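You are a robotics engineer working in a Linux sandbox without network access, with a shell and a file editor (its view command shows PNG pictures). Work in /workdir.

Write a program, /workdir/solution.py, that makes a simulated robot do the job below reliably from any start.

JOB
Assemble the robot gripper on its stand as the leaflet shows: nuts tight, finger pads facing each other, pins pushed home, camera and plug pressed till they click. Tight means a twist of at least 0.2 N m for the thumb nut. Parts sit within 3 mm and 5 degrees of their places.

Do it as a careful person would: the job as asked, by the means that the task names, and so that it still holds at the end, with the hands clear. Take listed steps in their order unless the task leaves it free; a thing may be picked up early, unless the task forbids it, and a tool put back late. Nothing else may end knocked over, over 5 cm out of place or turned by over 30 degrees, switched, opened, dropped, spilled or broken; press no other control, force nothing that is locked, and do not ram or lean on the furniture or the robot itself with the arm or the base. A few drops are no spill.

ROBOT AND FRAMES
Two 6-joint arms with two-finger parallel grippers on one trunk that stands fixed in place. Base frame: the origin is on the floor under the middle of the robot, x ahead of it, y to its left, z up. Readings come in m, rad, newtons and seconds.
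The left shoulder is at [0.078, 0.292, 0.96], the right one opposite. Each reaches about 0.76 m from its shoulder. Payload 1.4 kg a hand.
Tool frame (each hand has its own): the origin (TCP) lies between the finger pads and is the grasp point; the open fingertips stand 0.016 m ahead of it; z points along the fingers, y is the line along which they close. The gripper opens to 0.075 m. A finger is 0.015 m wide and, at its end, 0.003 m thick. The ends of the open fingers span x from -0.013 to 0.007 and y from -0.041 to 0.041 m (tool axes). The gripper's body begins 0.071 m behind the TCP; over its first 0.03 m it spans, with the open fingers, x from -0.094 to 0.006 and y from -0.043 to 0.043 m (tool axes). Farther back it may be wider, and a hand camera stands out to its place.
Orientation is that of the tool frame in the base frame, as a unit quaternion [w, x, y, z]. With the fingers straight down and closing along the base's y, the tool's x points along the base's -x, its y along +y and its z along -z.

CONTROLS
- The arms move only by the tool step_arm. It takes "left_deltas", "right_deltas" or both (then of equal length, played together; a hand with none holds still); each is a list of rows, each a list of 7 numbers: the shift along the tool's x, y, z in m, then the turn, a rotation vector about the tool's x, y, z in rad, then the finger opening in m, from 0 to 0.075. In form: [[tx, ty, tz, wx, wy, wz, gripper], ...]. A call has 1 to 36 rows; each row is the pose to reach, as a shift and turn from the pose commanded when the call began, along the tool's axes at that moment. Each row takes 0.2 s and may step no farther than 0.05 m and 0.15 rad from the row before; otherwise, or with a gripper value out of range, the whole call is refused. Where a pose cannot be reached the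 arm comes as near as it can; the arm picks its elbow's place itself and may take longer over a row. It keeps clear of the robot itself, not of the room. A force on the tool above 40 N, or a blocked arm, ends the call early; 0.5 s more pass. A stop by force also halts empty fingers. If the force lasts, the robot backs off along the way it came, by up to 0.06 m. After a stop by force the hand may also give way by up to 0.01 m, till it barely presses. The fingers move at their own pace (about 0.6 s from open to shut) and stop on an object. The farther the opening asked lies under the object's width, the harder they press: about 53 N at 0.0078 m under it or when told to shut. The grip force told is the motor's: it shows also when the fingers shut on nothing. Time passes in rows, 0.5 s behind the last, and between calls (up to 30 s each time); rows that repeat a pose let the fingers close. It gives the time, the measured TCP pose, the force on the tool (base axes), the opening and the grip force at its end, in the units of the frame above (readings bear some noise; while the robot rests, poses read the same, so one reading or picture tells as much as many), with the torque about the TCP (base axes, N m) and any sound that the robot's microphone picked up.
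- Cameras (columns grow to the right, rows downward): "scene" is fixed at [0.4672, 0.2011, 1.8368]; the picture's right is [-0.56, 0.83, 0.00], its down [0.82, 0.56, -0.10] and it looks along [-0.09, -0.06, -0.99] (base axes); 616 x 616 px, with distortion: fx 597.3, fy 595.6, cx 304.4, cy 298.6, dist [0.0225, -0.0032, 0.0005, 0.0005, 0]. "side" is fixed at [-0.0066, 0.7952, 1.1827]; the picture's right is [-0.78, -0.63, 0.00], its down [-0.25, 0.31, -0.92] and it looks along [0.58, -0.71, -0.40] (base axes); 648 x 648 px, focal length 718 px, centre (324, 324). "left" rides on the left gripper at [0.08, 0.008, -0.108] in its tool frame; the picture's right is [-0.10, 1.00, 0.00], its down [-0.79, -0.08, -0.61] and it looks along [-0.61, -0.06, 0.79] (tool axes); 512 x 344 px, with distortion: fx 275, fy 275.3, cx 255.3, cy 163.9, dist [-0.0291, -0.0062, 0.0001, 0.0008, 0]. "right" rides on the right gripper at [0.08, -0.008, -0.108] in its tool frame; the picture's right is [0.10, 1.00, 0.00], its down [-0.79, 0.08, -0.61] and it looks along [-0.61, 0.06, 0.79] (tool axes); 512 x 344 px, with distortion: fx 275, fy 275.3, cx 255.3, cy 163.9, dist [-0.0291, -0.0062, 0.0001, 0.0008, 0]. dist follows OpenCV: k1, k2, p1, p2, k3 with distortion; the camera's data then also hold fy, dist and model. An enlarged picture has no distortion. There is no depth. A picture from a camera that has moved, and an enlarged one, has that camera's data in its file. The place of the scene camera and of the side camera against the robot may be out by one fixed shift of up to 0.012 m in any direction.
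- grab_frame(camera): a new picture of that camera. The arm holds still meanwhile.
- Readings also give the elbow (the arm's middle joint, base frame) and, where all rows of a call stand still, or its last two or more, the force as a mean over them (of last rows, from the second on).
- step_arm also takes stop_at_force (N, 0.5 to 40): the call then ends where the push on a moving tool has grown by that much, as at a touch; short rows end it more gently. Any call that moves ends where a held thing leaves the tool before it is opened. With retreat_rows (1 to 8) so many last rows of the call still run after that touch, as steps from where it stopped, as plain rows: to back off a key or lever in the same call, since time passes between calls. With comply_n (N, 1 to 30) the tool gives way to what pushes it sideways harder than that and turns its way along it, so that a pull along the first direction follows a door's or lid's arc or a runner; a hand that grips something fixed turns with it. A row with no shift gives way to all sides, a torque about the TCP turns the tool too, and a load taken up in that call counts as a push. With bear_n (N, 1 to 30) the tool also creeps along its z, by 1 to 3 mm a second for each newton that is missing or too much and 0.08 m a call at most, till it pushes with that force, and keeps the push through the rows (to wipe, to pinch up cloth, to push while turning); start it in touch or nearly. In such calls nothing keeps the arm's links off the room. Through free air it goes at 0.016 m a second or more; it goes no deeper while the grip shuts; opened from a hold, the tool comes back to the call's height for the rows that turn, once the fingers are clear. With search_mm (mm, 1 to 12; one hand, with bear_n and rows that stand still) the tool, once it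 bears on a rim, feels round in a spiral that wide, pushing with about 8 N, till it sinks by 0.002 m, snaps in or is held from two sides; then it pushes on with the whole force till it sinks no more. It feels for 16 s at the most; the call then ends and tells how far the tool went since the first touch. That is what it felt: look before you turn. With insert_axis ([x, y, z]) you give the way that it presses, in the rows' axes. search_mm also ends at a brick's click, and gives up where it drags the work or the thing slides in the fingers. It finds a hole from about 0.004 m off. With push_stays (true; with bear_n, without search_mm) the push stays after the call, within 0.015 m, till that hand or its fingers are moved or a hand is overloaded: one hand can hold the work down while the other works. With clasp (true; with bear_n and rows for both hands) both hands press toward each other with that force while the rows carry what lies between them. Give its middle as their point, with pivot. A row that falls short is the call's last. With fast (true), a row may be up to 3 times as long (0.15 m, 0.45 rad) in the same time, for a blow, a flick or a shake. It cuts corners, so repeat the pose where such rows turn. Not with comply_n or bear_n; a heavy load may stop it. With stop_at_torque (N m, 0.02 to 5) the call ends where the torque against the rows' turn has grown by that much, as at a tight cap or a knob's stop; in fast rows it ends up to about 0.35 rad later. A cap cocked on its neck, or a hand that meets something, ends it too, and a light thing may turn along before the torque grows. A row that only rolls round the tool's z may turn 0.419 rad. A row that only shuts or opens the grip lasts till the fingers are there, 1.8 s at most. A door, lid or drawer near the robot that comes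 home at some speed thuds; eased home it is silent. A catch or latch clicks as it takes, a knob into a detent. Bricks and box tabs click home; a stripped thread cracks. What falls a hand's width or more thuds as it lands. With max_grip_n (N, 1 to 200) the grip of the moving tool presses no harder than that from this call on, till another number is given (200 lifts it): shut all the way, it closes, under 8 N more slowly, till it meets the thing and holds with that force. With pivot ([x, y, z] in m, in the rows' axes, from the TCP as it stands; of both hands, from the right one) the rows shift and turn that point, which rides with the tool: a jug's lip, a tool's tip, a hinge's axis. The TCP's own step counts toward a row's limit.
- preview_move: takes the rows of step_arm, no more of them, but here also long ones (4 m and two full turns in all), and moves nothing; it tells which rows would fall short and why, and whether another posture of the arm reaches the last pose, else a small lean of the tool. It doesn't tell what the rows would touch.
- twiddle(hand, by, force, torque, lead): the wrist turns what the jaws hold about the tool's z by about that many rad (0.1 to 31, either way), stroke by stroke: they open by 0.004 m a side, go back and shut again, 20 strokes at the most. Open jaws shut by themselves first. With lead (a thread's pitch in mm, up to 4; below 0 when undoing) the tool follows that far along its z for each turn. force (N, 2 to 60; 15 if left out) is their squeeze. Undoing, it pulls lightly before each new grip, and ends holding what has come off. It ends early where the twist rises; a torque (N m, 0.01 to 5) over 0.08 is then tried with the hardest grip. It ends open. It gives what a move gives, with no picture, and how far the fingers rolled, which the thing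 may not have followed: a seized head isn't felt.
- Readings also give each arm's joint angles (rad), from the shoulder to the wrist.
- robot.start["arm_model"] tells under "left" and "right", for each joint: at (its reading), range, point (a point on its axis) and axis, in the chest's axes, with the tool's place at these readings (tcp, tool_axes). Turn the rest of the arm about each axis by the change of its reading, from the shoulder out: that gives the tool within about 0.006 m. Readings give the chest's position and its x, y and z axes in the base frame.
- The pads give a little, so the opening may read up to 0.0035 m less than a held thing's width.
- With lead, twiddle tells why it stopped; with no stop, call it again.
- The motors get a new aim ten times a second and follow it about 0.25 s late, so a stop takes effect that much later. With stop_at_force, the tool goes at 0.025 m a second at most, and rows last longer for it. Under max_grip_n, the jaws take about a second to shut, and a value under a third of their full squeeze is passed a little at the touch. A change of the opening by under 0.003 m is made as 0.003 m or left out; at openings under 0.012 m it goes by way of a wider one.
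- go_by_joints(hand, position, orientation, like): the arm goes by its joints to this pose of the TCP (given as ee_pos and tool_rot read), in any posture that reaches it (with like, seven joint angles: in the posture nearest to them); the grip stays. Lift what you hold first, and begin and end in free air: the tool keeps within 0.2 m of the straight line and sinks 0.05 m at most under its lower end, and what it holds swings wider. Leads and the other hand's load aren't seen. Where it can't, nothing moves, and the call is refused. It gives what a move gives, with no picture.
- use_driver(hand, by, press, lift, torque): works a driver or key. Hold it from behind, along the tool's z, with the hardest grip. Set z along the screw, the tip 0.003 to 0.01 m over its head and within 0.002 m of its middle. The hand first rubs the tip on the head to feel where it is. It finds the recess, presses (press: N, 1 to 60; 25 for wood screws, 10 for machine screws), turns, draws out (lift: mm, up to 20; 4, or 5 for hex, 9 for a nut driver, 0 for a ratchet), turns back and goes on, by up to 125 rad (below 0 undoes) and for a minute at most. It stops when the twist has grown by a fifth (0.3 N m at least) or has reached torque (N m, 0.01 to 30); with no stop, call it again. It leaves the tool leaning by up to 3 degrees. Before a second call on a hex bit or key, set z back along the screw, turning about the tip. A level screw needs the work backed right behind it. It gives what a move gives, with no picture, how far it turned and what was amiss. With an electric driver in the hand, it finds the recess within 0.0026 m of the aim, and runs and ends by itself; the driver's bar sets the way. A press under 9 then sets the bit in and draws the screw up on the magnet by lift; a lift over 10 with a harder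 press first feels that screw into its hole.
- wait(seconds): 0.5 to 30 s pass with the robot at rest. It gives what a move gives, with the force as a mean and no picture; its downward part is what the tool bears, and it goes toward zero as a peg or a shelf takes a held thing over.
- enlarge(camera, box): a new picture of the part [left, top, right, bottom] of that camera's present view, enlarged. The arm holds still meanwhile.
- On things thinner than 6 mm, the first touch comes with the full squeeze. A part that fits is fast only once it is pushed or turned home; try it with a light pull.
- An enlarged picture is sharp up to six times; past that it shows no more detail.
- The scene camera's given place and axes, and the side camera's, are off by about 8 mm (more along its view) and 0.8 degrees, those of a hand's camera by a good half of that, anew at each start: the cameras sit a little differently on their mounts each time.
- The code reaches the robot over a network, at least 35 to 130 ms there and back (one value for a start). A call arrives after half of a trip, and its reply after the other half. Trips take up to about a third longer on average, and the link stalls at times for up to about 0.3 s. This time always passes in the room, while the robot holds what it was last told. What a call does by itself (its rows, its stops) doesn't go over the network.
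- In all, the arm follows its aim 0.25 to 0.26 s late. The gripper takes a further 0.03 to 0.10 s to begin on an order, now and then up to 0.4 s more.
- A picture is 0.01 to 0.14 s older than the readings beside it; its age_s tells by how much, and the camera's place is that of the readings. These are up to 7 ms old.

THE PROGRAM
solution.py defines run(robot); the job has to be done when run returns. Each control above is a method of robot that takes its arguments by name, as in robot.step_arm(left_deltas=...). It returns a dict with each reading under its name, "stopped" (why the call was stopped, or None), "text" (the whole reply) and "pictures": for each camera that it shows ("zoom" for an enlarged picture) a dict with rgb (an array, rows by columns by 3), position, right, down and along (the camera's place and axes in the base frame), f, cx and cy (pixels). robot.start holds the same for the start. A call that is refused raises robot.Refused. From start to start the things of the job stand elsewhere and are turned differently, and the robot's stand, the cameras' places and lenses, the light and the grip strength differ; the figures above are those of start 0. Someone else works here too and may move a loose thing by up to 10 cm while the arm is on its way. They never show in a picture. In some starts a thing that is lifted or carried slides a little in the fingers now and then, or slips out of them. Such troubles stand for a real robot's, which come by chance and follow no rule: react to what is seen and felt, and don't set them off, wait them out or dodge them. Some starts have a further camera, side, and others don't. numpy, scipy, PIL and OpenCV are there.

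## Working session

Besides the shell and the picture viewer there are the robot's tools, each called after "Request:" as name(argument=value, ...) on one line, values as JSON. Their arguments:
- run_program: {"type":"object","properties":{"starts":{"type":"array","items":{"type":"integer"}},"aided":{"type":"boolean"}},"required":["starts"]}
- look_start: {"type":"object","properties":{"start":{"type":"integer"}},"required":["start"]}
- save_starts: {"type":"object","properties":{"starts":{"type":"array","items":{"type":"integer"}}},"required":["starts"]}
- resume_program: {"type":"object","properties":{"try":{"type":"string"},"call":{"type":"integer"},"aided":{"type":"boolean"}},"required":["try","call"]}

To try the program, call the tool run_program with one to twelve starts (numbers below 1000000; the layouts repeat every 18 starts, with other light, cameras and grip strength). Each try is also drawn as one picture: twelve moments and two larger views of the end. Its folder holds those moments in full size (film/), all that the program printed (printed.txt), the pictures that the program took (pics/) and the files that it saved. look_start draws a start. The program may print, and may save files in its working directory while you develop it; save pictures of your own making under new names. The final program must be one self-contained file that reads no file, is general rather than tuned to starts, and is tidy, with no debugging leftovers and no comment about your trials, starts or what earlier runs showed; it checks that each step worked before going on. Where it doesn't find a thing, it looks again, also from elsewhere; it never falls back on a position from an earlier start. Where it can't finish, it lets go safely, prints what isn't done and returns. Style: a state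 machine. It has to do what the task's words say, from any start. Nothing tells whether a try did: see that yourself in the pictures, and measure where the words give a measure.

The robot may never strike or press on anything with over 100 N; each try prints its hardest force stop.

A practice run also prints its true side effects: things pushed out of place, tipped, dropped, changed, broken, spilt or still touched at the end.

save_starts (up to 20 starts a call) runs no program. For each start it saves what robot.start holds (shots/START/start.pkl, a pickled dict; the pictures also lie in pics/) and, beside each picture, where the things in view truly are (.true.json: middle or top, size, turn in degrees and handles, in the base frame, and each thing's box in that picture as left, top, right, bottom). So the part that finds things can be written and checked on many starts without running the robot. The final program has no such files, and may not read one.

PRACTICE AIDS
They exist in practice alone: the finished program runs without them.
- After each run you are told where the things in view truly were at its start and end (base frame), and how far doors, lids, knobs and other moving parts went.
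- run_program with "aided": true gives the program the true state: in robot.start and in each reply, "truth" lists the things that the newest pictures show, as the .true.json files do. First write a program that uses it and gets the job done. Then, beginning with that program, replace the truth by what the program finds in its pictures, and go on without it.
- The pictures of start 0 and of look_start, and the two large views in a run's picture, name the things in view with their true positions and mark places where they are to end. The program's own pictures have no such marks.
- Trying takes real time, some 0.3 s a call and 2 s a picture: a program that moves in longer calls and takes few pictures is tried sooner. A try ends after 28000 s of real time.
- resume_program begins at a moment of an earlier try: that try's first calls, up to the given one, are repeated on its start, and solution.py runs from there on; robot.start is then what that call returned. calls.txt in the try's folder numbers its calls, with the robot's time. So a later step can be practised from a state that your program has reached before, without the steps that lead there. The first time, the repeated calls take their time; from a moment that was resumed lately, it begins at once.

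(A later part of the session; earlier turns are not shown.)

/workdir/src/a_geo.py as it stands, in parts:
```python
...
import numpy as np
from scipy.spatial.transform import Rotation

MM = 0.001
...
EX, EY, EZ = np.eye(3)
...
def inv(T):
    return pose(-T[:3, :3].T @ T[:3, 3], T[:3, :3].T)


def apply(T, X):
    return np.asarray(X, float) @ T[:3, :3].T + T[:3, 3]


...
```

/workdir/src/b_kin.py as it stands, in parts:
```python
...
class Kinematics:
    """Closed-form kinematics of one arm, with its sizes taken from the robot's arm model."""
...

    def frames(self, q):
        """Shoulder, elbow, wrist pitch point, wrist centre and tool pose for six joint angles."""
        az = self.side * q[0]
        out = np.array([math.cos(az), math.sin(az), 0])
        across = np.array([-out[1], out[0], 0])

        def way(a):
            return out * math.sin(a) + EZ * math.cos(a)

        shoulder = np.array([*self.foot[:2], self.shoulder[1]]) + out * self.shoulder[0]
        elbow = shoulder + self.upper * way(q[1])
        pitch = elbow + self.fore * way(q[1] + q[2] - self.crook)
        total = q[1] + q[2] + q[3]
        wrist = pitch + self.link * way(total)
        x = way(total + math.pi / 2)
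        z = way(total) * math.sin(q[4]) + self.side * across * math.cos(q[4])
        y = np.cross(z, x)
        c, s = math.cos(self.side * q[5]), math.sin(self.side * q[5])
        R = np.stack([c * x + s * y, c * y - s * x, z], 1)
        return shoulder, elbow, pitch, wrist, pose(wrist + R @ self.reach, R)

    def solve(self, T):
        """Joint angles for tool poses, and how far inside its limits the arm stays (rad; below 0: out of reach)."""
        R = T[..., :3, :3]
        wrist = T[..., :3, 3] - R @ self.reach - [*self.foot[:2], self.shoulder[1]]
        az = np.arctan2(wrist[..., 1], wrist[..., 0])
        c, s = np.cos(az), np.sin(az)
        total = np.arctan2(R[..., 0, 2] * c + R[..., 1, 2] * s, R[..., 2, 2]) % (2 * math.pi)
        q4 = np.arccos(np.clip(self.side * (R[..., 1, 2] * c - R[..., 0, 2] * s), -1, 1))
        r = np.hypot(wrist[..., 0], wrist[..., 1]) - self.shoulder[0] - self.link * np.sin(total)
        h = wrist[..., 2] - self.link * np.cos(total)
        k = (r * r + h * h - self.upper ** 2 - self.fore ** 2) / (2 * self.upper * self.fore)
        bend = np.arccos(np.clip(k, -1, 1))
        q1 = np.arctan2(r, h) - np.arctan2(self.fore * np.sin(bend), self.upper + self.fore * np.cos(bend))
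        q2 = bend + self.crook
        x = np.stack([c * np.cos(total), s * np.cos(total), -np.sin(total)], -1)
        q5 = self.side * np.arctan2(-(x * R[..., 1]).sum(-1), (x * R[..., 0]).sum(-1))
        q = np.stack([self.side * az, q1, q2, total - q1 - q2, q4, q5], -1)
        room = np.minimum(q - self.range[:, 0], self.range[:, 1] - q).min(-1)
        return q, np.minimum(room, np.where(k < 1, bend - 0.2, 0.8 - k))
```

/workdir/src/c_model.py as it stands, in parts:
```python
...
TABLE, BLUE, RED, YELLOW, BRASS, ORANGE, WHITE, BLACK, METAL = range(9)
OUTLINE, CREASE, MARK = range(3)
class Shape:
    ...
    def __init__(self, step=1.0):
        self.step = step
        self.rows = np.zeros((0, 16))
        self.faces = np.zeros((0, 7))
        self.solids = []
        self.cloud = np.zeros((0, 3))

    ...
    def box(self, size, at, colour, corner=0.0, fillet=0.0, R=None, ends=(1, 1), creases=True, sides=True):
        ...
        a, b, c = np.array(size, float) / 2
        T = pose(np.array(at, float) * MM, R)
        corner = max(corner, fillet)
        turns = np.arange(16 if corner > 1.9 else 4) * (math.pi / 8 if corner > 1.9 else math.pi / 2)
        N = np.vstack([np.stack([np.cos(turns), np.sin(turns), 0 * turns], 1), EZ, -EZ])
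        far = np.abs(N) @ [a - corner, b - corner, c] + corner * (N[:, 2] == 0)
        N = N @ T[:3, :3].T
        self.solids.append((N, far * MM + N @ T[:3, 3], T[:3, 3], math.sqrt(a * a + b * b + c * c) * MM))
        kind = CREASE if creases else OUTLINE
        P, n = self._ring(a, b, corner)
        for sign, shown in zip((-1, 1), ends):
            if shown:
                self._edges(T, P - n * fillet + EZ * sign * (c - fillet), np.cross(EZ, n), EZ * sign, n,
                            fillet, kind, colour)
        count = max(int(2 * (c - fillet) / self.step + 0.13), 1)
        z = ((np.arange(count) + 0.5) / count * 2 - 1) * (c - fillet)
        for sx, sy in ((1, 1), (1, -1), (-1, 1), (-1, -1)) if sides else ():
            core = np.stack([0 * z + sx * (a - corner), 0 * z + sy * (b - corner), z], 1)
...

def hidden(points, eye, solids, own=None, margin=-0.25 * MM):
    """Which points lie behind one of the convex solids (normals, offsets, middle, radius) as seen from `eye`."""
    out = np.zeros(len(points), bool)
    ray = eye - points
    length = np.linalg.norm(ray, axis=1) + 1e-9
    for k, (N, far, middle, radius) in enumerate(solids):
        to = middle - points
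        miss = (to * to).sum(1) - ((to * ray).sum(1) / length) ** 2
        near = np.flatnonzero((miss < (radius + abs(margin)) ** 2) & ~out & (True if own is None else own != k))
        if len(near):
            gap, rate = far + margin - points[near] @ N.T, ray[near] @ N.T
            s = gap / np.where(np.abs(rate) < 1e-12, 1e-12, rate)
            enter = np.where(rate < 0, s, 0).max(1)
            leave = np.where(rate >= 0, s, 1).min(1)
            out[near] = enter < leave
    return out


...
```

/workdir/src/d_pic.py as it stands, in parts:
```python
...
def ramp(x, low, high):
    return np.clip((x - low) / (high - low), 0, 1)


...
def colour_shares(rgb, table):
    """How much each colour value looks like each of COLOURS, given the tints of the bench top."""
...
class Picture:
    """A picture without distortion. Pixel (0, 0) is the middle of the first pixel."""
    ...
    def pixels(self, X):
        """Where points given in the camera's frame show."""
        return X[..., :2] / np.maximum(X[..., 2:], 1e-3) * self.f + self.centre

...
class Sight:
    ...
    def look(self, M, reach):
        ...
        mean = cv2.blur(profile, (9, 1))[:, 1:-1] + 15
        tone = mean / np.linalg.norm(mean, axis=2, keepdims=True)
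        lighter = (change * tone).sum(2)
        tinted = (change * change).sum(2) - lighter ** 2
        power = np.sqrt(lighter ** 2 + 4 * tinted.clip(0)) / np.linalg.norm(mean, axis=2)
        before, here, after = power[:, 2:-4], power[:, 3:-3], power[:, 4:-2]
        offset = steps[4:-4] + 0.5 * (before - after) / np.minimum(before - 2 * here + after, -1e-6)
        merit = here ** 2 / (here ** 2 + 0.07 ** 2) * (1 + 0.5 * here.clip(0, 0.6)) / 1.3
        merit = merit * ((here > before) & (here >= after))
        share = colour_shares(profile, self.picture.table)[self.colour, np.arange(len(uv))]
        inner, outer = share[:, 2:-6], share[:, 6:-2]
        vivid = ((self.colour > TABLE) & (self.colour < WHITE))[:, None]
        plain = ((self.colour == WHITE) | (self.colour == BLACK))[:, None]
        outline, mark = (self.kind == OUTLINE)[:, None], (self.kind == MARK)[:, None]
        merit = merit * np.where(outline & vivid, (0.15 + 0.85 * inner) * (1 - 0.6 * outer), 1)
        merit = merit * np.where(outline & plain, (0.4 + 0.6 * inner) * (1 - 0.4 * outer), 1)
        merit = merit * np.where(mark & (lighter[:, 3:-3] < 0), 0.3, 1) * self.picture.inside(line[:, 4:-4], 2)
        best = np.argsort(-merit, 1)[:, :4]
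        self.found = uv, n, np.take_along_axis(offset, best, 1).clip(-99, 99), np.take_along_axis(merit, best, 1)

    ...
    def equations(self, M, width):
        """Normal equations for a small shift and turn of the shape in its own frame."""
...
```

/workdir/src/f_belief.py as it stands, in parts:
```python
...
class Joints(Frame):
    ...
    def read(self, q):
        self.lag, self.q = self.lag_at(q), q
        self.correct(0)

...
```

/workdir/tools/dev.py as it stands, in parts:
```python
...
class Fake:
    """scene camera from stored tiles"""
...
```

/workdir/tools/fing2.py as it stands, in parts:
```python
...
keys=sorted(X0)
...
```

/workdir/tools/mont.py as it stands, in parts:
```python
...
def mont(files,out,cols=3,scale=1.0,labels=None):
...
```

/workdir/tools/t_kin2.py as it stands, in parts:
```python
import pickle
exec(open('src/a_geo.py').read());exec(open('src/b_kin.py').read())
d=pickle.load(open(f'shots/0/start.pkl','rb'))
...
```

```bash
cd /workdir; export OMP_NUM_THREADS=1 OPENBLAS_NUM_THREADS=1; (python3 tools/t_find.py 0 1 2 5 > v/f1.txt 2>&1 &) ; python3 tools/t_find.py 6 7 8 10 11 > v/f2.txt 2>&1; sleep 3; cat v/f1.txt v/f2.txt; cat tools/lay.py; cat tools/mont.py; cat tools/e4.py tools/explore_base.py
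```

```text
0 stand 0.69 0.93 [0.483 0.11 ] 89 | 0.14 0.91 | 0.33 0.46
0 camera b *0.53 0.99 y-1 | 0.09 0.00 | 0.08 0.01
0 gripper  *0.73 0.98 y-1 | 0.20 0.79 | 0.19 0.76
0 spacer p 0.74 1.00 | 0.73 0.97 | *0.47 0.99 y179
0 wrist ca *0.60 0.99 y-1 | 0.42 0.57 | 0.21 0.66
0 lock pin *0.79 0.93 y-1 | *0.72 0.89 y-2 | 0.36 0.24 | 0.33 0.29
0 thumb nu 0.66 0.91 | *0.45 0.75 | *0.45 0.60 | 0.60 0.00
0 link plu *0.51 0.69 | 0.40 0.44 | 0.32 0.50
0 padded f *0.80 0.91 y-0 | *0.69 0.72 y-1 | 0.69 0.65 | 0.60 0.66
t 11.675089597702026 90
1 stand 0.63 0.85 [0.476 0.008] 90 | 0.27 0.45 | 0.24 0.36
1 camera b *0.46 1.00 y-0 | 0.10 0.04 | 0.10 0.00
1 gripper  *0.64 0.90 y-1 | 0.18 0.47 | 0.12 0.59
1 spacer p *0.65 0.82 y180 | 0.54 1.00 | 0.50 0.97
1 wrist ca *0.39 0.66 y-179 | 0.15 0.35 | 0.14 0.33
1 lock pin *0.66 0.93 y-0 | *0.51 0.85 y-4 | 0.23 0.41 | 0.27 0.31
1 thumb nu 0.60 1.00 | *0.58 1.00 | 0.83 0.00 | *0.47 0.60
1 link plu *0.70 0.77 | 0.34 0.54 | 0.28 0.60
1 padded f *0.67 0.76 y-2 | 0.61 0.68 | 0.58 0.70 | 0.40 0.68
t 12.040408849716187 89
2 stand 0.61 0.93 [ 0.481 -0.103] 90 | 0.12 0.98 | 0.11 0.69
2 camera b *0.79 1.00 y-1 | 0.32 0.66 | 0.11 0.00
2 gripper  *0.76 1.00 y0 | 0.35 0.67 | 0.19 0.79
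2 spacer p *0.52 1.00 y-0 | 0.48 1.00 | 0.48 0.98
2 wrist ca *0.59 0.80 y-180 | 0.24 0.33 | 0.17 0.25
2 lock pin *0.87 0.99 y0 | *0.80 1.00 y-1 | 0.31 0.31 | 0.29 0.34
2 thumb nu *0.65 1.00 | 0.56 0.78 | *0.29 0.60 | 0.14 0.43
2 link plu *0.78 0.86 | 0.35 0.82 | 0.37 0.44
2 padded f *0.54 1.00 y-2 | *0.62 0.83 y0 | 0.62 0.67 | 0.58 0.68
t 11.622519493103027 90
5 stand 0.70 0.92 [0.486 0.115] 90 | 0.23 0.68 | 0.13 0.63
5 camera b *0.49 0.99 y0 | 0.13 0.00 | 0.12 0.00
5 gripper  *0.62 0.94 y-0 | 0.11 0.63 | 0.16 0.52
5 spacer p 0.67 1.00 | 0.67 0.98 | *0.37 0.99 y179
5 wrist ca *0.47 0.96 y-1 | 0.18 0.37 | 0.12 0.40
5 lock pin *0.70 0.90 y1 | *0.54 0.95 y3 | 0.38 0.24 | 0.27 0.34
5 thumb nu 0.96 0.00 | *0.52 0.58 | 0.69 0.00 | *0.14 0.60
5 link plu *0.78 0.79 | 0.42 0.36 | 0.38 0.28
5 padded f *0.60 0.97 y-0 | *0.55 0.83 y2 | 0.57 0.68 | 0.46 0.74
t 14.383181095123291 89
6 stand 0.63 0.73 [ 0.499 -0.091] 91 | 0.19 0.74 | 0.23 0.64
6 camera b *0.73 0.99 y-0 | 0.08 0.00 | 0.07 0.00
6 gripper  *0.71 0.99 y-179 | 0.14 0.64 | 0.18 0.45
6 spacer p *0.63 1.00 y-180 | 0.48 1.00 | 0.42 0.98
6 wrist ca *0.47 0.98 y-1 | 0.21 0.33 | 0.18 0.37
6 lock pin *0.83 0.97 y1 | *0.83 0.97 y1 | 0.25 0.38 | 0.27 0.34
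6 thumb nu *0.54 0.67 | *0.56 0.60 | 0.22 1.00 | 0.23 0.51
6 link plu *0.63 0.57 | 0.31 0.52 | 0.38 0.37
6 padded f *0.66 0.83 y-0 | *0.60 0.86 y4 | 0.55 0.67 | 0.40 0.78
t 12.370623111724854 90
7 stand 0.71 0.61 [0.526 0.06 ] 90 | 0.25 0.95 | 0.25 0.91
7 camera b *0.69 0.94 y-0 | 0.14 0.00 | 0.08 0.11
7 gripper  *0.66 0.44 y-180 | 0.23 0.87 | 0.17 0.94
7 spacer p *0.55 0.76 y-180 | 0.53 0.61 | 0.52 0.60
7 wrist ca *0.62 0.87 y1 | 0.25 0.42 | 0.18 0.52
7 lock pin *0.72 0.90 y1 | *0.74 0.70 y0 | *0.46 0.89 y-179 | 0.37 0.27
7 thumb nu *0.76 1.00 | *0.68 0.94 | 0.57 1.00 | 0.64 0.71
7 link plu *0.51 0.70 | 0.52 0.42 | 0.22 0.66
7 padded f *0.69 0.88 y1 | *0.55 0.83 y1 | 0.51 0.76 | 0.45 0.75
t 12.180459022521973 90
8 stand 0.65 0.54 [0.491 0.098] 90 | 0.17 0.96 | 0.17 0.58
8 camera b *0.57 0.99 y0 | 0.10 0.05 | 0.11 0.00
8 gripper  0.18 0.93 | 0.13 0.60 | 0.15 0.42
8 spacer p *0.52 0.74 y-0 | 0.50 0.56 | 0.48 0.56
8 wrist ca *0.56 0.94 y2 | 0.22 0.47 | 0.19 0.37
8 lock pin *0.78 0.83 y-0 | *0.80 0.76 y-1 | 0.36 0.27 | 0.31 0.23
8 thumb nu *0.73 0.99 | 0.57 1.00 | 0.86 0.00 | *0.47 0.63
8 link plu *0.60 0.77 | 0.31 0.54 | 0.39 0.36
8 padded f *0.57 0.84 y1 | *0.56 0.81 y-1 | 0.46 0.73 | 0.40 0.76
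t 12.795005083084106 90
10 stand 0.67 0.75 [0.457 0.018] 90 | 0.20 0.70 | 0.19 0.71
10 camera b *0.85 1.00 y0 | 0.10 0.04 | 0.09 0.00
10 gripper  *0.67 1.00 y180 | 0.33 0.56 | 0.19 0.65
10 spacer p 0.61 0.99 | 0.59 1.00 | *0.58 0.99 y179
10 wrist ca *0.48 0.96 y-0 | 0.22 0.40 | 0.17 0.45
10 lock pin *0.89 1.00 y-0 | *0.48 1.00 y1 | 0.32 0.31 | 0.29 0.33
10 thumb nu *0.75 0.92 | *0.71 0.88 | 0.12 1.00 | 0.19 0.45
10 link plu *0.69 0.88 | 0.38 0.43 | 0.40 0.34
10 padded f *0.70 0.92 y1 | *0.53 0.97 y-1 | 0.31 0.81 | 0.38 0.66
t 16.90799069404602 90
11 stand 0.58 0.95 [0.52  0.147] 90 | 0.23 0.89 | 0.13 0.98
11 camera b *0.46 1.00 y0 | 0.08 0.00 | 0.07 0.00
11 gripper  *0.61 0.98 y-0 | 0.34 0.85 | 0.17 0.94
11 spacer p 0.60 1.00 | 0.57 1.00 | *0.38 0.97 y-180
11 wrist ca *0.44 0.97 y0 | 0.25 0.76 | 0.26 0.72
11 lock pin *0.84 0.97 y0 | *0.65 0.94 y2 | 0.44 0.20 | 0.20 0.62
11 thumb nu *0.48 0.73 | 0.45 0.77 | *0.22 0.97 | 0.59 0.00
11 link plu *0.71 0.76 | 0.56 1.00 | 0.36 0.63
11 padded f *0.70 0.92 y-1 | *0.66 0.84 y-3 | 0.53 0.70 | 0.43 0.69
t 14.279986143112183 90
import json,glob,sys,pickle
def things(s):
    T={}
    for f in glob.glob(f'shots/{s}/pics/*.true.json'):
        for t in json.load(open(f))['things']:
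            T[(t['name'],tuple(t['centre']))]=t
    return sorted(T.values(),key=lambda t:t['name'])
if __name__=='__main__':
    S={}
    for s in range(18):
        for t in things(s): S.setdefault(t['name'],[]).append((s,t))
    for n,l in S.items():
        print(n,l[0][1]['size'])
        if n in('stem','pop shield','cast foot','shock cradle','microphone body'): 
            print('  ',[tuple(t['centre'][:2]) for s,t in l][:6]);continue
        print('  ',' | '.join(f"{s}: {t['centre'][0]:.3f} {t['centre'][1]:.3f} {t['centre'][2]:.3f} y{t['yaw']:.0f} t{t['tilt']}" for s,t in l))
import sys
from PIL import Image, ImageDraw
def mont(files,out,cols=3,scale=1.0,labels=None):
    ims=[Image.open(f).convert('RGB') if isinstance(f,str) else Image.fromarray(f) for f in files]
    ims=[i.resize((int(i.width*scale),int(i.height*scale)),Image.LANCZOS) for i in ims]
    w=max(i.width for i in ims);h=max(i.height for i in ims)
    rows=(len(ims)+cols-1)//cols
    M=Image.new('RGB',(w*cols,h*rows))
    d=ImageDraw.Draw(M)
    for k,i in enumerate(ims):
        M.paste(i,((k%cols)*w,(k//cols)*h))
        l=labels[k] if labels else (files[k][-30:] if isinstance(files[k],str) else str(k))
        d.text(((k%cols)*w+3,(k//cols)*h+3),l,fill=(255,255,0))
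    M.save(out)
if __name__=='__main__':
    mont(sys.argv[4:],sys.argv[1],int(sys.argv[2]),float(sys.argv[3]))
def jgo(a,q):
    q0=a.K.solve(a.T)[0]; n=int(np.abs(q-q0).max()/0.07)+1
    Ts=[a.K.frames(q0+(q-q0)*k/n)[-1] for k in range(1,n+1)]
    while Ts:
        rows=[[float(v) for v in(*(inv(a.T)@T)[:3,3],*rotvec(inv(a.T)@T),0.075)] for T in Ts[:24]];Ts=Ts[24:]
        a.r=a.robot.step_arm(**{a.h+'_deltas':rows}); a.T=rpose(a.r,a.h)
        if a.r['stopped']: print(a.h,a.r['stopped']);return
    e=np.abs(a.K.solve(a.T)[0]-q).max()
    if e>0.03: print('off',a.h,e,a.r['text'][:300])
def fold(q0,roll): return np.array([q0,-0.6,2.15,1.52,math.pi/2,roll])
def run(robot):
    A={h:XA(robot,h) for h in('left','right')}
    S={'left':1,'right':-1}
    out=[]
    def shot(cam,tag,box=None,a=None):
        r=robot.grab_frame(camera=cam) if box is None else robot.enlarge(camera=cam,box=box)
        p=list(r['pictures'].values())[0]
        out.append((cam,tag,box,p,{k:v for k,v in a.r.items() if k not in('text','truth','pictures')} if a else None)); return p
    def park(h):
        a=A[h];q=a.K.solve(a.T)[0]
        jgo(a,fold(q[0],0.7*S[h]));jgo(a,fold(-S[h]*1.05,0.7*S[h]))
    for h in A: park(h)
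    shot('scene','full')
    if 'side' in robot.start['pictures']: shot('side','full')
    for i in range(4):
        for j in range(4): shot('scene','tile',[154*i,154*j,154*i+154,154*j+154])
    for h in A:
        a=A[h];s=S[h]
        for k,(x,y,yaw,lean) in enumerate(((0.31,0.10,10,-10),(0.36,0.05,-45,0),(0.36,-0.02,40,-10))):
            q=a.K.solve(pose([x,s*y,0.97],hand_down(s*yaw*DEG)@rot(EY*-lean*DEG)))[0]
            if k==0: jgo(a,fold(q[0],0.7*s))
            jgo(a,q)
            a.r=robot.wait(seconds=0.5);shot(h,'view',None,a)
        park(h)
    pickle.dump((robot.start,out),open('z.pkl','wb'))
import pickle
def rpose(r,h):
    q=r[h+'_tool_rot']; return pose(r[h+'_ee_pos'],Rotation.from_quat([*q[1:],q[0]]).as_matrix())
def proj(p,X):
    d=np.array(X)-p['position']; z=d@p['along']
    return np.array([p['cx']+p['f']*(d@p['right'])/z,p['cy']+p['f']*(d@p['down'])/z]),z
class XA:
    def __init__(s,robot,h):
        s.robot=robot;s.h=h;s.K=Kinematics(robot.start['arm_model'][h],np.array(robot.start['chest position']));s.r=robot.start;s.T=rpose(s.r,h);s.g=s.r[h+'_opening']
    def go(s,T,g=None,step=0.03,**kw):
        if g is not None: s.g=g
        D=inv(s.T)@T; w=rotvec(D)
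        n=int(max(np.linalg.norm(D[:3,3])/step,np.linalg.norm(w)/0.13))+1
        rows=[[*(D[:3,3]*k/n),*(w*k/n),s.g] for k in range(1,n+1)]
        s.r=s.robot.step_arm(**{s.h+'_deltas':[[float(v) for v in r] for r in rows]},**kw); s.T=rpose(s.r,s.h); return s.r
```

View /workdir/start0/pics/000_scene.png

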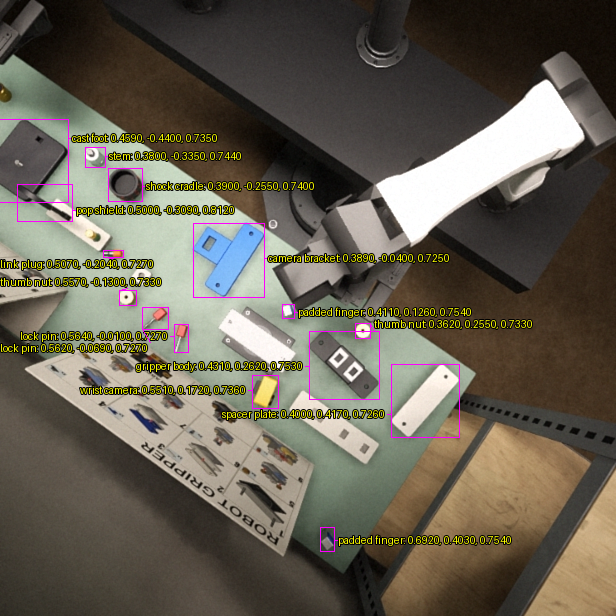

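```bash
cd /workdir; export OMP_NUM_THREADS=1 OPENBLAS_NUM_THREADS=1; cat > /tmp/a.py <<'E'
exec(open('tools/dev.py').read())
ims=[]
for n in (1,5,8,11):
    R=Fake(n);p=Picture(R.full);C=p.told
    # ortho view of bench
    xs=np.arange(.78,.24,-.001);ys=np.arange(.55,-.55,-.001)
    g=np.stack([*np.meshgrid(xs,ys,indexing='ij'),np.full((len(xs),len(ys)),BENCH)],-1)
    uv=(p.pixels(apply(inv(C),g))+.5)*4+100-.5
    ims.append(cv2.remap(R.m,uv.astype(np.float32),None,cv2.INTER_AREA))
mont(ims,'v/a.png',2,0.85,['1','5','8','11'])
E
python3 /tmp/a.py
```

```text
(no output)
```

View /workdir/v/a.png

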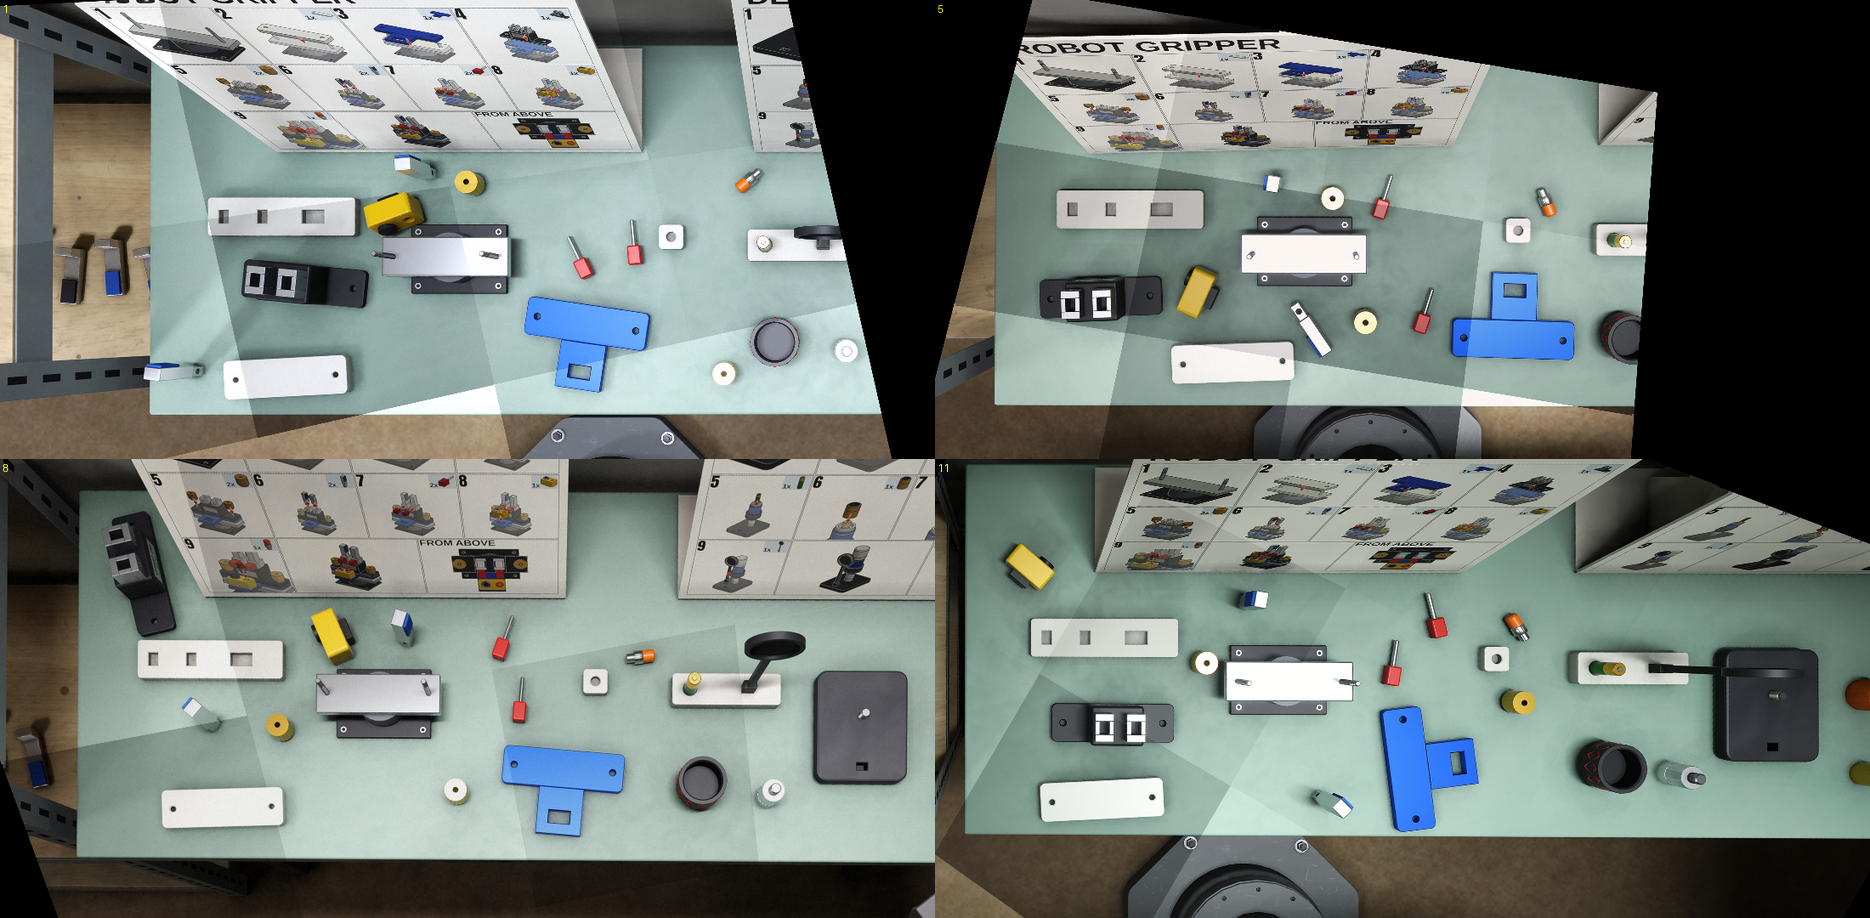

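```bash
cd /workdir; python3 - <<'E'
import re
def sub(f,a,b):
    s=open(f).read(); assert a in s,(f,a); open(f,'w').write(s.replace(a,b,1))
sub('src/a_geo.py','from scipy.spatial.transform import Rotation','from scipy import ndimage\nfrom scipy.spatial import ConvexHull\nfrom scipy.spatial.transform import Rotation')
s=open('src/b_kin.py').read()
a=s.index('    def frames(self, q):');b=s.index('    def solve(self, T):')
s=s[:a]+'''    def frames(self, q):
        """Shoulder, elbow, wrist pitch point, wrist centre and tool pose for joint angles."""
        q0, q1, q2, q3, q4, q5 = np.moveaxis(np.asarray(q, float)[..., None], -2, 0)
        c, s = np.cos(self.side * q0), np.sin(self.side * q0)
        out, across = EX * c + EY * s, EY * c - EX * s

        def way(a):
            return out * np.sin(a) + EZ * np.cos(a)

        shoulder = np.array([*self.foot[:2], self.shoulder[1]]) + out * self.shoulder[0]
        elbow = shoulder + self.upper * way(q1)
        pitch = elbow + self.fore * way(q1 + q2 - self.crook)
        link, x = way(q1 + q2 + q3), way(q1 + q2 + q3 + math.pi / 2)
        wrist = pitch + self.link * link
        z = link * np.sin(q4) + self.side * across * np.cos(q4)
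        y = across * np.sin(q4) - self.side * link * np.cos(q4)
        c, s = np.cos(self.side * q5), np.sin(self.side * q5)
        T = np.zeros(z.shape[:-1] + (4, 4))
        T[..., :3, :3] = np.stack([c * x + s * y, c * y - s * x, z], -1)
        T[..., :3, 3], T[..., 3, 3] = wrist + T[..., :3, :3] @ self.reach, 1
        return shoulder, elbow, pitch, wrist, T

'''+s[b:]
s=s.replace('def solve(self, T):','def solve(self, T, offsets=0.0):').replace('total - q1 - q2, q4, q5], -1)','total - q1 - q2, q4, q5], -1) - offsets')
open('src/b_kin.py','w').write(s)
# boxes for distances
sub('src/c_model.py','        self.solids = []\n','        self.solids, self.boxes = [], []\n')
sub('src/c_model.py','        kind = CREASE if creases else OUTLINE\n','        self.boxes.append((inv(T), np.array([a - corner, b - corner, c]) * MM, corner * MM))\n        kind = CREASE if creases else OUTLINE\n')
sub('src/c_model.py','''

def hidden(''','''
    def distance(self, X):
        """How far points given in its frame lie outside the shape."""
        out = np.full(len(X), np.inf)
        for into, half, corner in self.boxes:
            x, y, z = (np.abs(apply(into, X)) - half).T
            flat = np.hypot(x.clip(0), y.clip(0)) + np.maximum(x, y).clip(None, 0) - corner
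            out = np.minimum(out, np.hypot(flat.clip(0), z.clip(0)) + np.maximum(flat, z).clip(None, 0))
        return out


def hull(points):
    """The convex solid round some points."""
    planes = np.unique(ConvexHull(points).equations.round(6), axis=0)
    middle = points.mean(0)
    return planes[:, :3], -planes[:, 3], middle, np.linalg.norm(points - middle, axis=1).max()


def hidden(''')
# table evidence
sub('src/d_pic.py','''        merit = merit * ((here > before) & (here >= after))
        share = colour_shares(profile, self.picture.table)[self.colour, np.arange(len(uv))]
        inner, outer = share[:, 2:-6], share[:, 6:-2]
''','''        shares = colour_shares(profile, self.picture.table)
        share = shares[self.colour, np.arange(len(uv))]
        inner, outer = share[:, 2:-6], share[:, 6:-2]
        outline, mark = (self.kind == OUTLINE)[:, None], (self.kind == MARK)[:, None]
        leaves_table = (shares[TABLE, :, 7:-1] - shares[TABLE, :, 1:-7]).clip(0) * outline * ramp(here, 0.015, 0.04)
        merit = (merit + 0.75 * (1 - merit) * leaves_table) * ((here > before) & (here >= after))
''')
sub('src/d_pic.py','''        plain = ((self.colour == WHITE) | (self.colour == BLACK))[:, None]
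        outline, mark = (self.kind == OUTLINE)[:, None], (self.kind == MARK)[:, None]
''','''        plain = ((self.colour == WHITE) | (self.colour == BLACK))[:, None]
''')
E
cat > /tmp/a.py <<'E'
exec(open('tools/dev.py').read())
R=Fake(0)
for h in('left','right'):
    K=Kinematics(R.start['arm_model'][h],np.array(R.start['chest position']))
    q=np.random.rand(5,6)*[1,1,1,1,1,1]+[0,0,.5,0,1,0]
    T=K.frames(q)[-1];print(np.abs(K.solve(T)[0]-q).max(),np.linalg.det(T[:,:3,:3]),K.range.T,K.foot,K.side,K.reach,K.link,K.shoulder,K.upper,K.fore)
print(R.start.keys());print([ (e[0],e[1]) for e in R.z if e[1]!='tile'])
E
python3 /tmp/a.py; cat tools/fing2.py | head -70
```

```text
1.4432899320127035e-15 [1. 1. 1. 1. 1.] [[-2.583 -1.536  0.035 -1.536  0.035 -2.059]
 [ 3.019  2.059  3.054  1.536  3.107  2.059]] [0.06  0.3   0.919] -1.0 [ 0.044 -0.     0.166] 0.07397868045566632 (np.float64(0.01995419755339712), np.float64(0.9602)) 0.2639955681446187 0.2522224018599458
2.6645352591003757e-15 [1. 1. 1. 1. 1.] [[-2.583 -1.536  0.035 -1.536  0.035 -2.059]
 [ 3.019  2.059  3.054  1.536  3.107  2.059]] [ 0.06  -0.3    0.919] 1.0 [0.044 0.    0.166] 0.07393170604356689 (np.float64(0.020041207548448788), np.float64(0.9602)) 0.26397829456226135 0.2522808355781311
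dict_keys(['stopped', 'text', 'time', 'left_ee_pos', 'left_tool_rot', 'left_wrist_force', 'left_wrist_torque', 'left_opening', 'left_grasp_force', 'left_joint angles', 'left_elbow', 'right_ee_pos', 'right_tool_rot', 'right_wrist_force', 'right_wrist_torque', 'right_opening', 'right_grasp_force', 'right_joint angles', 'right_elbow', 'chest position', 'chest axes', 'truth', 'pictures', 'arm_model'])
[('scene', 'full'), ('side', 'full'), ('left', 'view'), ('left', 'view'), ('left', 'view'), ('right', 'view'), ('right', 'view'), ('right', 'view')]
exec(open('tools/dev.py').read())
from scipy.optimize import least_squares
from scipy.sparse import lil_matrix
V0=pickle.load(open('runs/006_start5/z.pkl','rb'))
def rpose(r,h):
    q=r[h+'_tool_rot']; return pose(r[h+'_ee_pos'],Rotation.from_quat([*q[1:],q[0]]).as_matrix())
V=[];X0={}
for s in range(18):
    d=pickle.load(open(f'shots/{s}/start.pkl','rb'))
    for h in('left','right'):
        p=Picture(d['pictures'][h],h); X0[s,h]=inv(rpose(d,h))@p.told
        V.append(((s,h),p,d[h+'_opening']))
for e in V0:
    if e[1] in('fing','fingz') and e[4][e[0]+'_opening']>0.01: V.append(((5,e[0]),Picture(e[3],e[0]),e[4][e[0]+'_opening']))
keys=sorted(X0)
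# polyline: inner far edge from base to tip, then outer near edge from tip to base  (x, y-g/2, z)
P0=np.array([[-33,0,-32],[-20,0,-9],[-3,0,9],[5,0,13],[5,3,13],[7,6,-8],[10,22,-50]],float)
free=[(i,j) for i in range(len(P0)) for j in range(3) if not(i<4 and j==1)]
def unpack(x):
    P=P0.copy()
    for v,(i,j) in zip(x,free): P[i,j]+=v
    return P,x[len(free):].reshape(-1,6)
S=np.concatenate([i+np.linspace(0.15,0.85,n) for i,n in enumerate([8,8,5,2,8,10])])
def proj(P,m,v,side,s=S):
    k,p,g=v; i=s.astype(int); f=(s-i)[:,None]
    X=P[i]*(1-f)+P[i+1]*f; X=X*MM; X[:,1]=side*(X[:,1]+g/2)
    return p.pixels(apply(inv(nudge(X0[k],m*[MM,MM,MM,DEG,DEG,DEG])),X))
x=np.zeros(len(free)+6*len(keys))
def measure(x,reach):
    P,M=unpack(x);out=[]
    for v in V:
        m=M[keys.index(v[0])];p=v[1]
        for side in(-1,1):
            uv=proj(P,m,v,side);t=proj(P,m,v,side,S+0.01)-uv;n=t[:,::-1]*[1,-1]*(-side);n/=np.linalg.norm(n,axis=1,keepdims=True)
            if n[-1,0]*side<0: n=-n
            r=reach*p.f/275; st=np.arange(-r-2,r+2.1,0.5)
            pr=p.sample(uv[:,None]+st[:,None]*n[:,None]).mean(2); d=pr[:,4:]-pr[:,:-4]
            b=d[:,1:-1].argmax(1)+1;a=np.arange(len(b)); o=st[2:-2][b]+0.25*(d[a,b-1]-d[a,b+1])/np.minimum(d[a,b-1]-2*d[a,b]+d[a,b+1],-1e-6)
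            w=(d[a,b]>25)*(pr[a,b]<70)*p.inside(uv,4)
            out.append((v,side,uv+o.clip(-99,99)[:,None]*n,n,w))
    return out
def res(x,Z):
    P,M=unpack(x)
    return np.concatenate([w*((proj(P,M[keys.index(v[0])],v,side)-q)*n).sum(1)/0.4 for v,side,q,n,w in Z]+[x[:len(free)]/4,(M/[3,3,3,.35,.35,.35]).ravel()])
for reach,sc in((18,12),(12,6),(6,3),(3,1.5),(2,1),(2,1)):
    Z=measure(x,reach)
    sp=lil_matrix((len(res(x,Z)),len(x)))
    for j,zz in enumerate(Z):
        k=keys.index(zz[0][0]);sp[j*len(S):(j+1)*len(S),:len(free)]=1;sp[j*len(S):(j+1)*len(S),len(free)+6*k:len(free)+6*k+6]=1
    for j in range(len(x)): sp[len(Z)*len(S)+j,j]=1
    for it in range(4):
        r=res(x,Z);W=np.ones(len(r));nz=len(Z)*len(S);W[:nz]=1/np.sqrt(1+(r[:nz]/sc)**2)
        J=np.zeros((len(r),len(x)))
        for j in range(len(free)):
            d=x.copy();d[j]+=1e-3;J[:,j]=(res(d,Z)-r)/1e-3
        for c in range(6):
            d=x.copy();d[len(free)+c::6]+=1e-3;dr=(res(d,Z)-r)/1e-3
            for k in range(len(keys)):
                j=len(free)+6*k+c;rows=sp[:,j].nonzero()[0];J[rows,j]=dr[rows]
        x=x-np.linalg.solve((J*W[:,None]).T@(J*W[:,None]),(J*W[:,None]).T@(r*W))
    r=res(x,Z)[:nz];print(reach,np.median(np.abs(r[r!=0]))*0.4,(r!=0).mean())
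P,M=unpack(x);print(P.round(2));print(M.std(0),M.mean(0));print(M[10],M[11])
ims=[]
for v in V[:2]+V[37:40:2]:
    im=cv2.resize((255*(v[1].raw/255.)**0.6).astype(np.uint8),None,fx=1.5,fy=1.5)
    for side in(-1,1):
        for u in proj(P,M[keys.index(v[0])],v,side,np.arange(0,5.99,0.1)): cv2.circle(im,tuple(np.round((u+.5)*1.5-.5).astype(int)),1,(255,0,255))
    ims.append(im)
mont(ims,'v/a.png',2)
```

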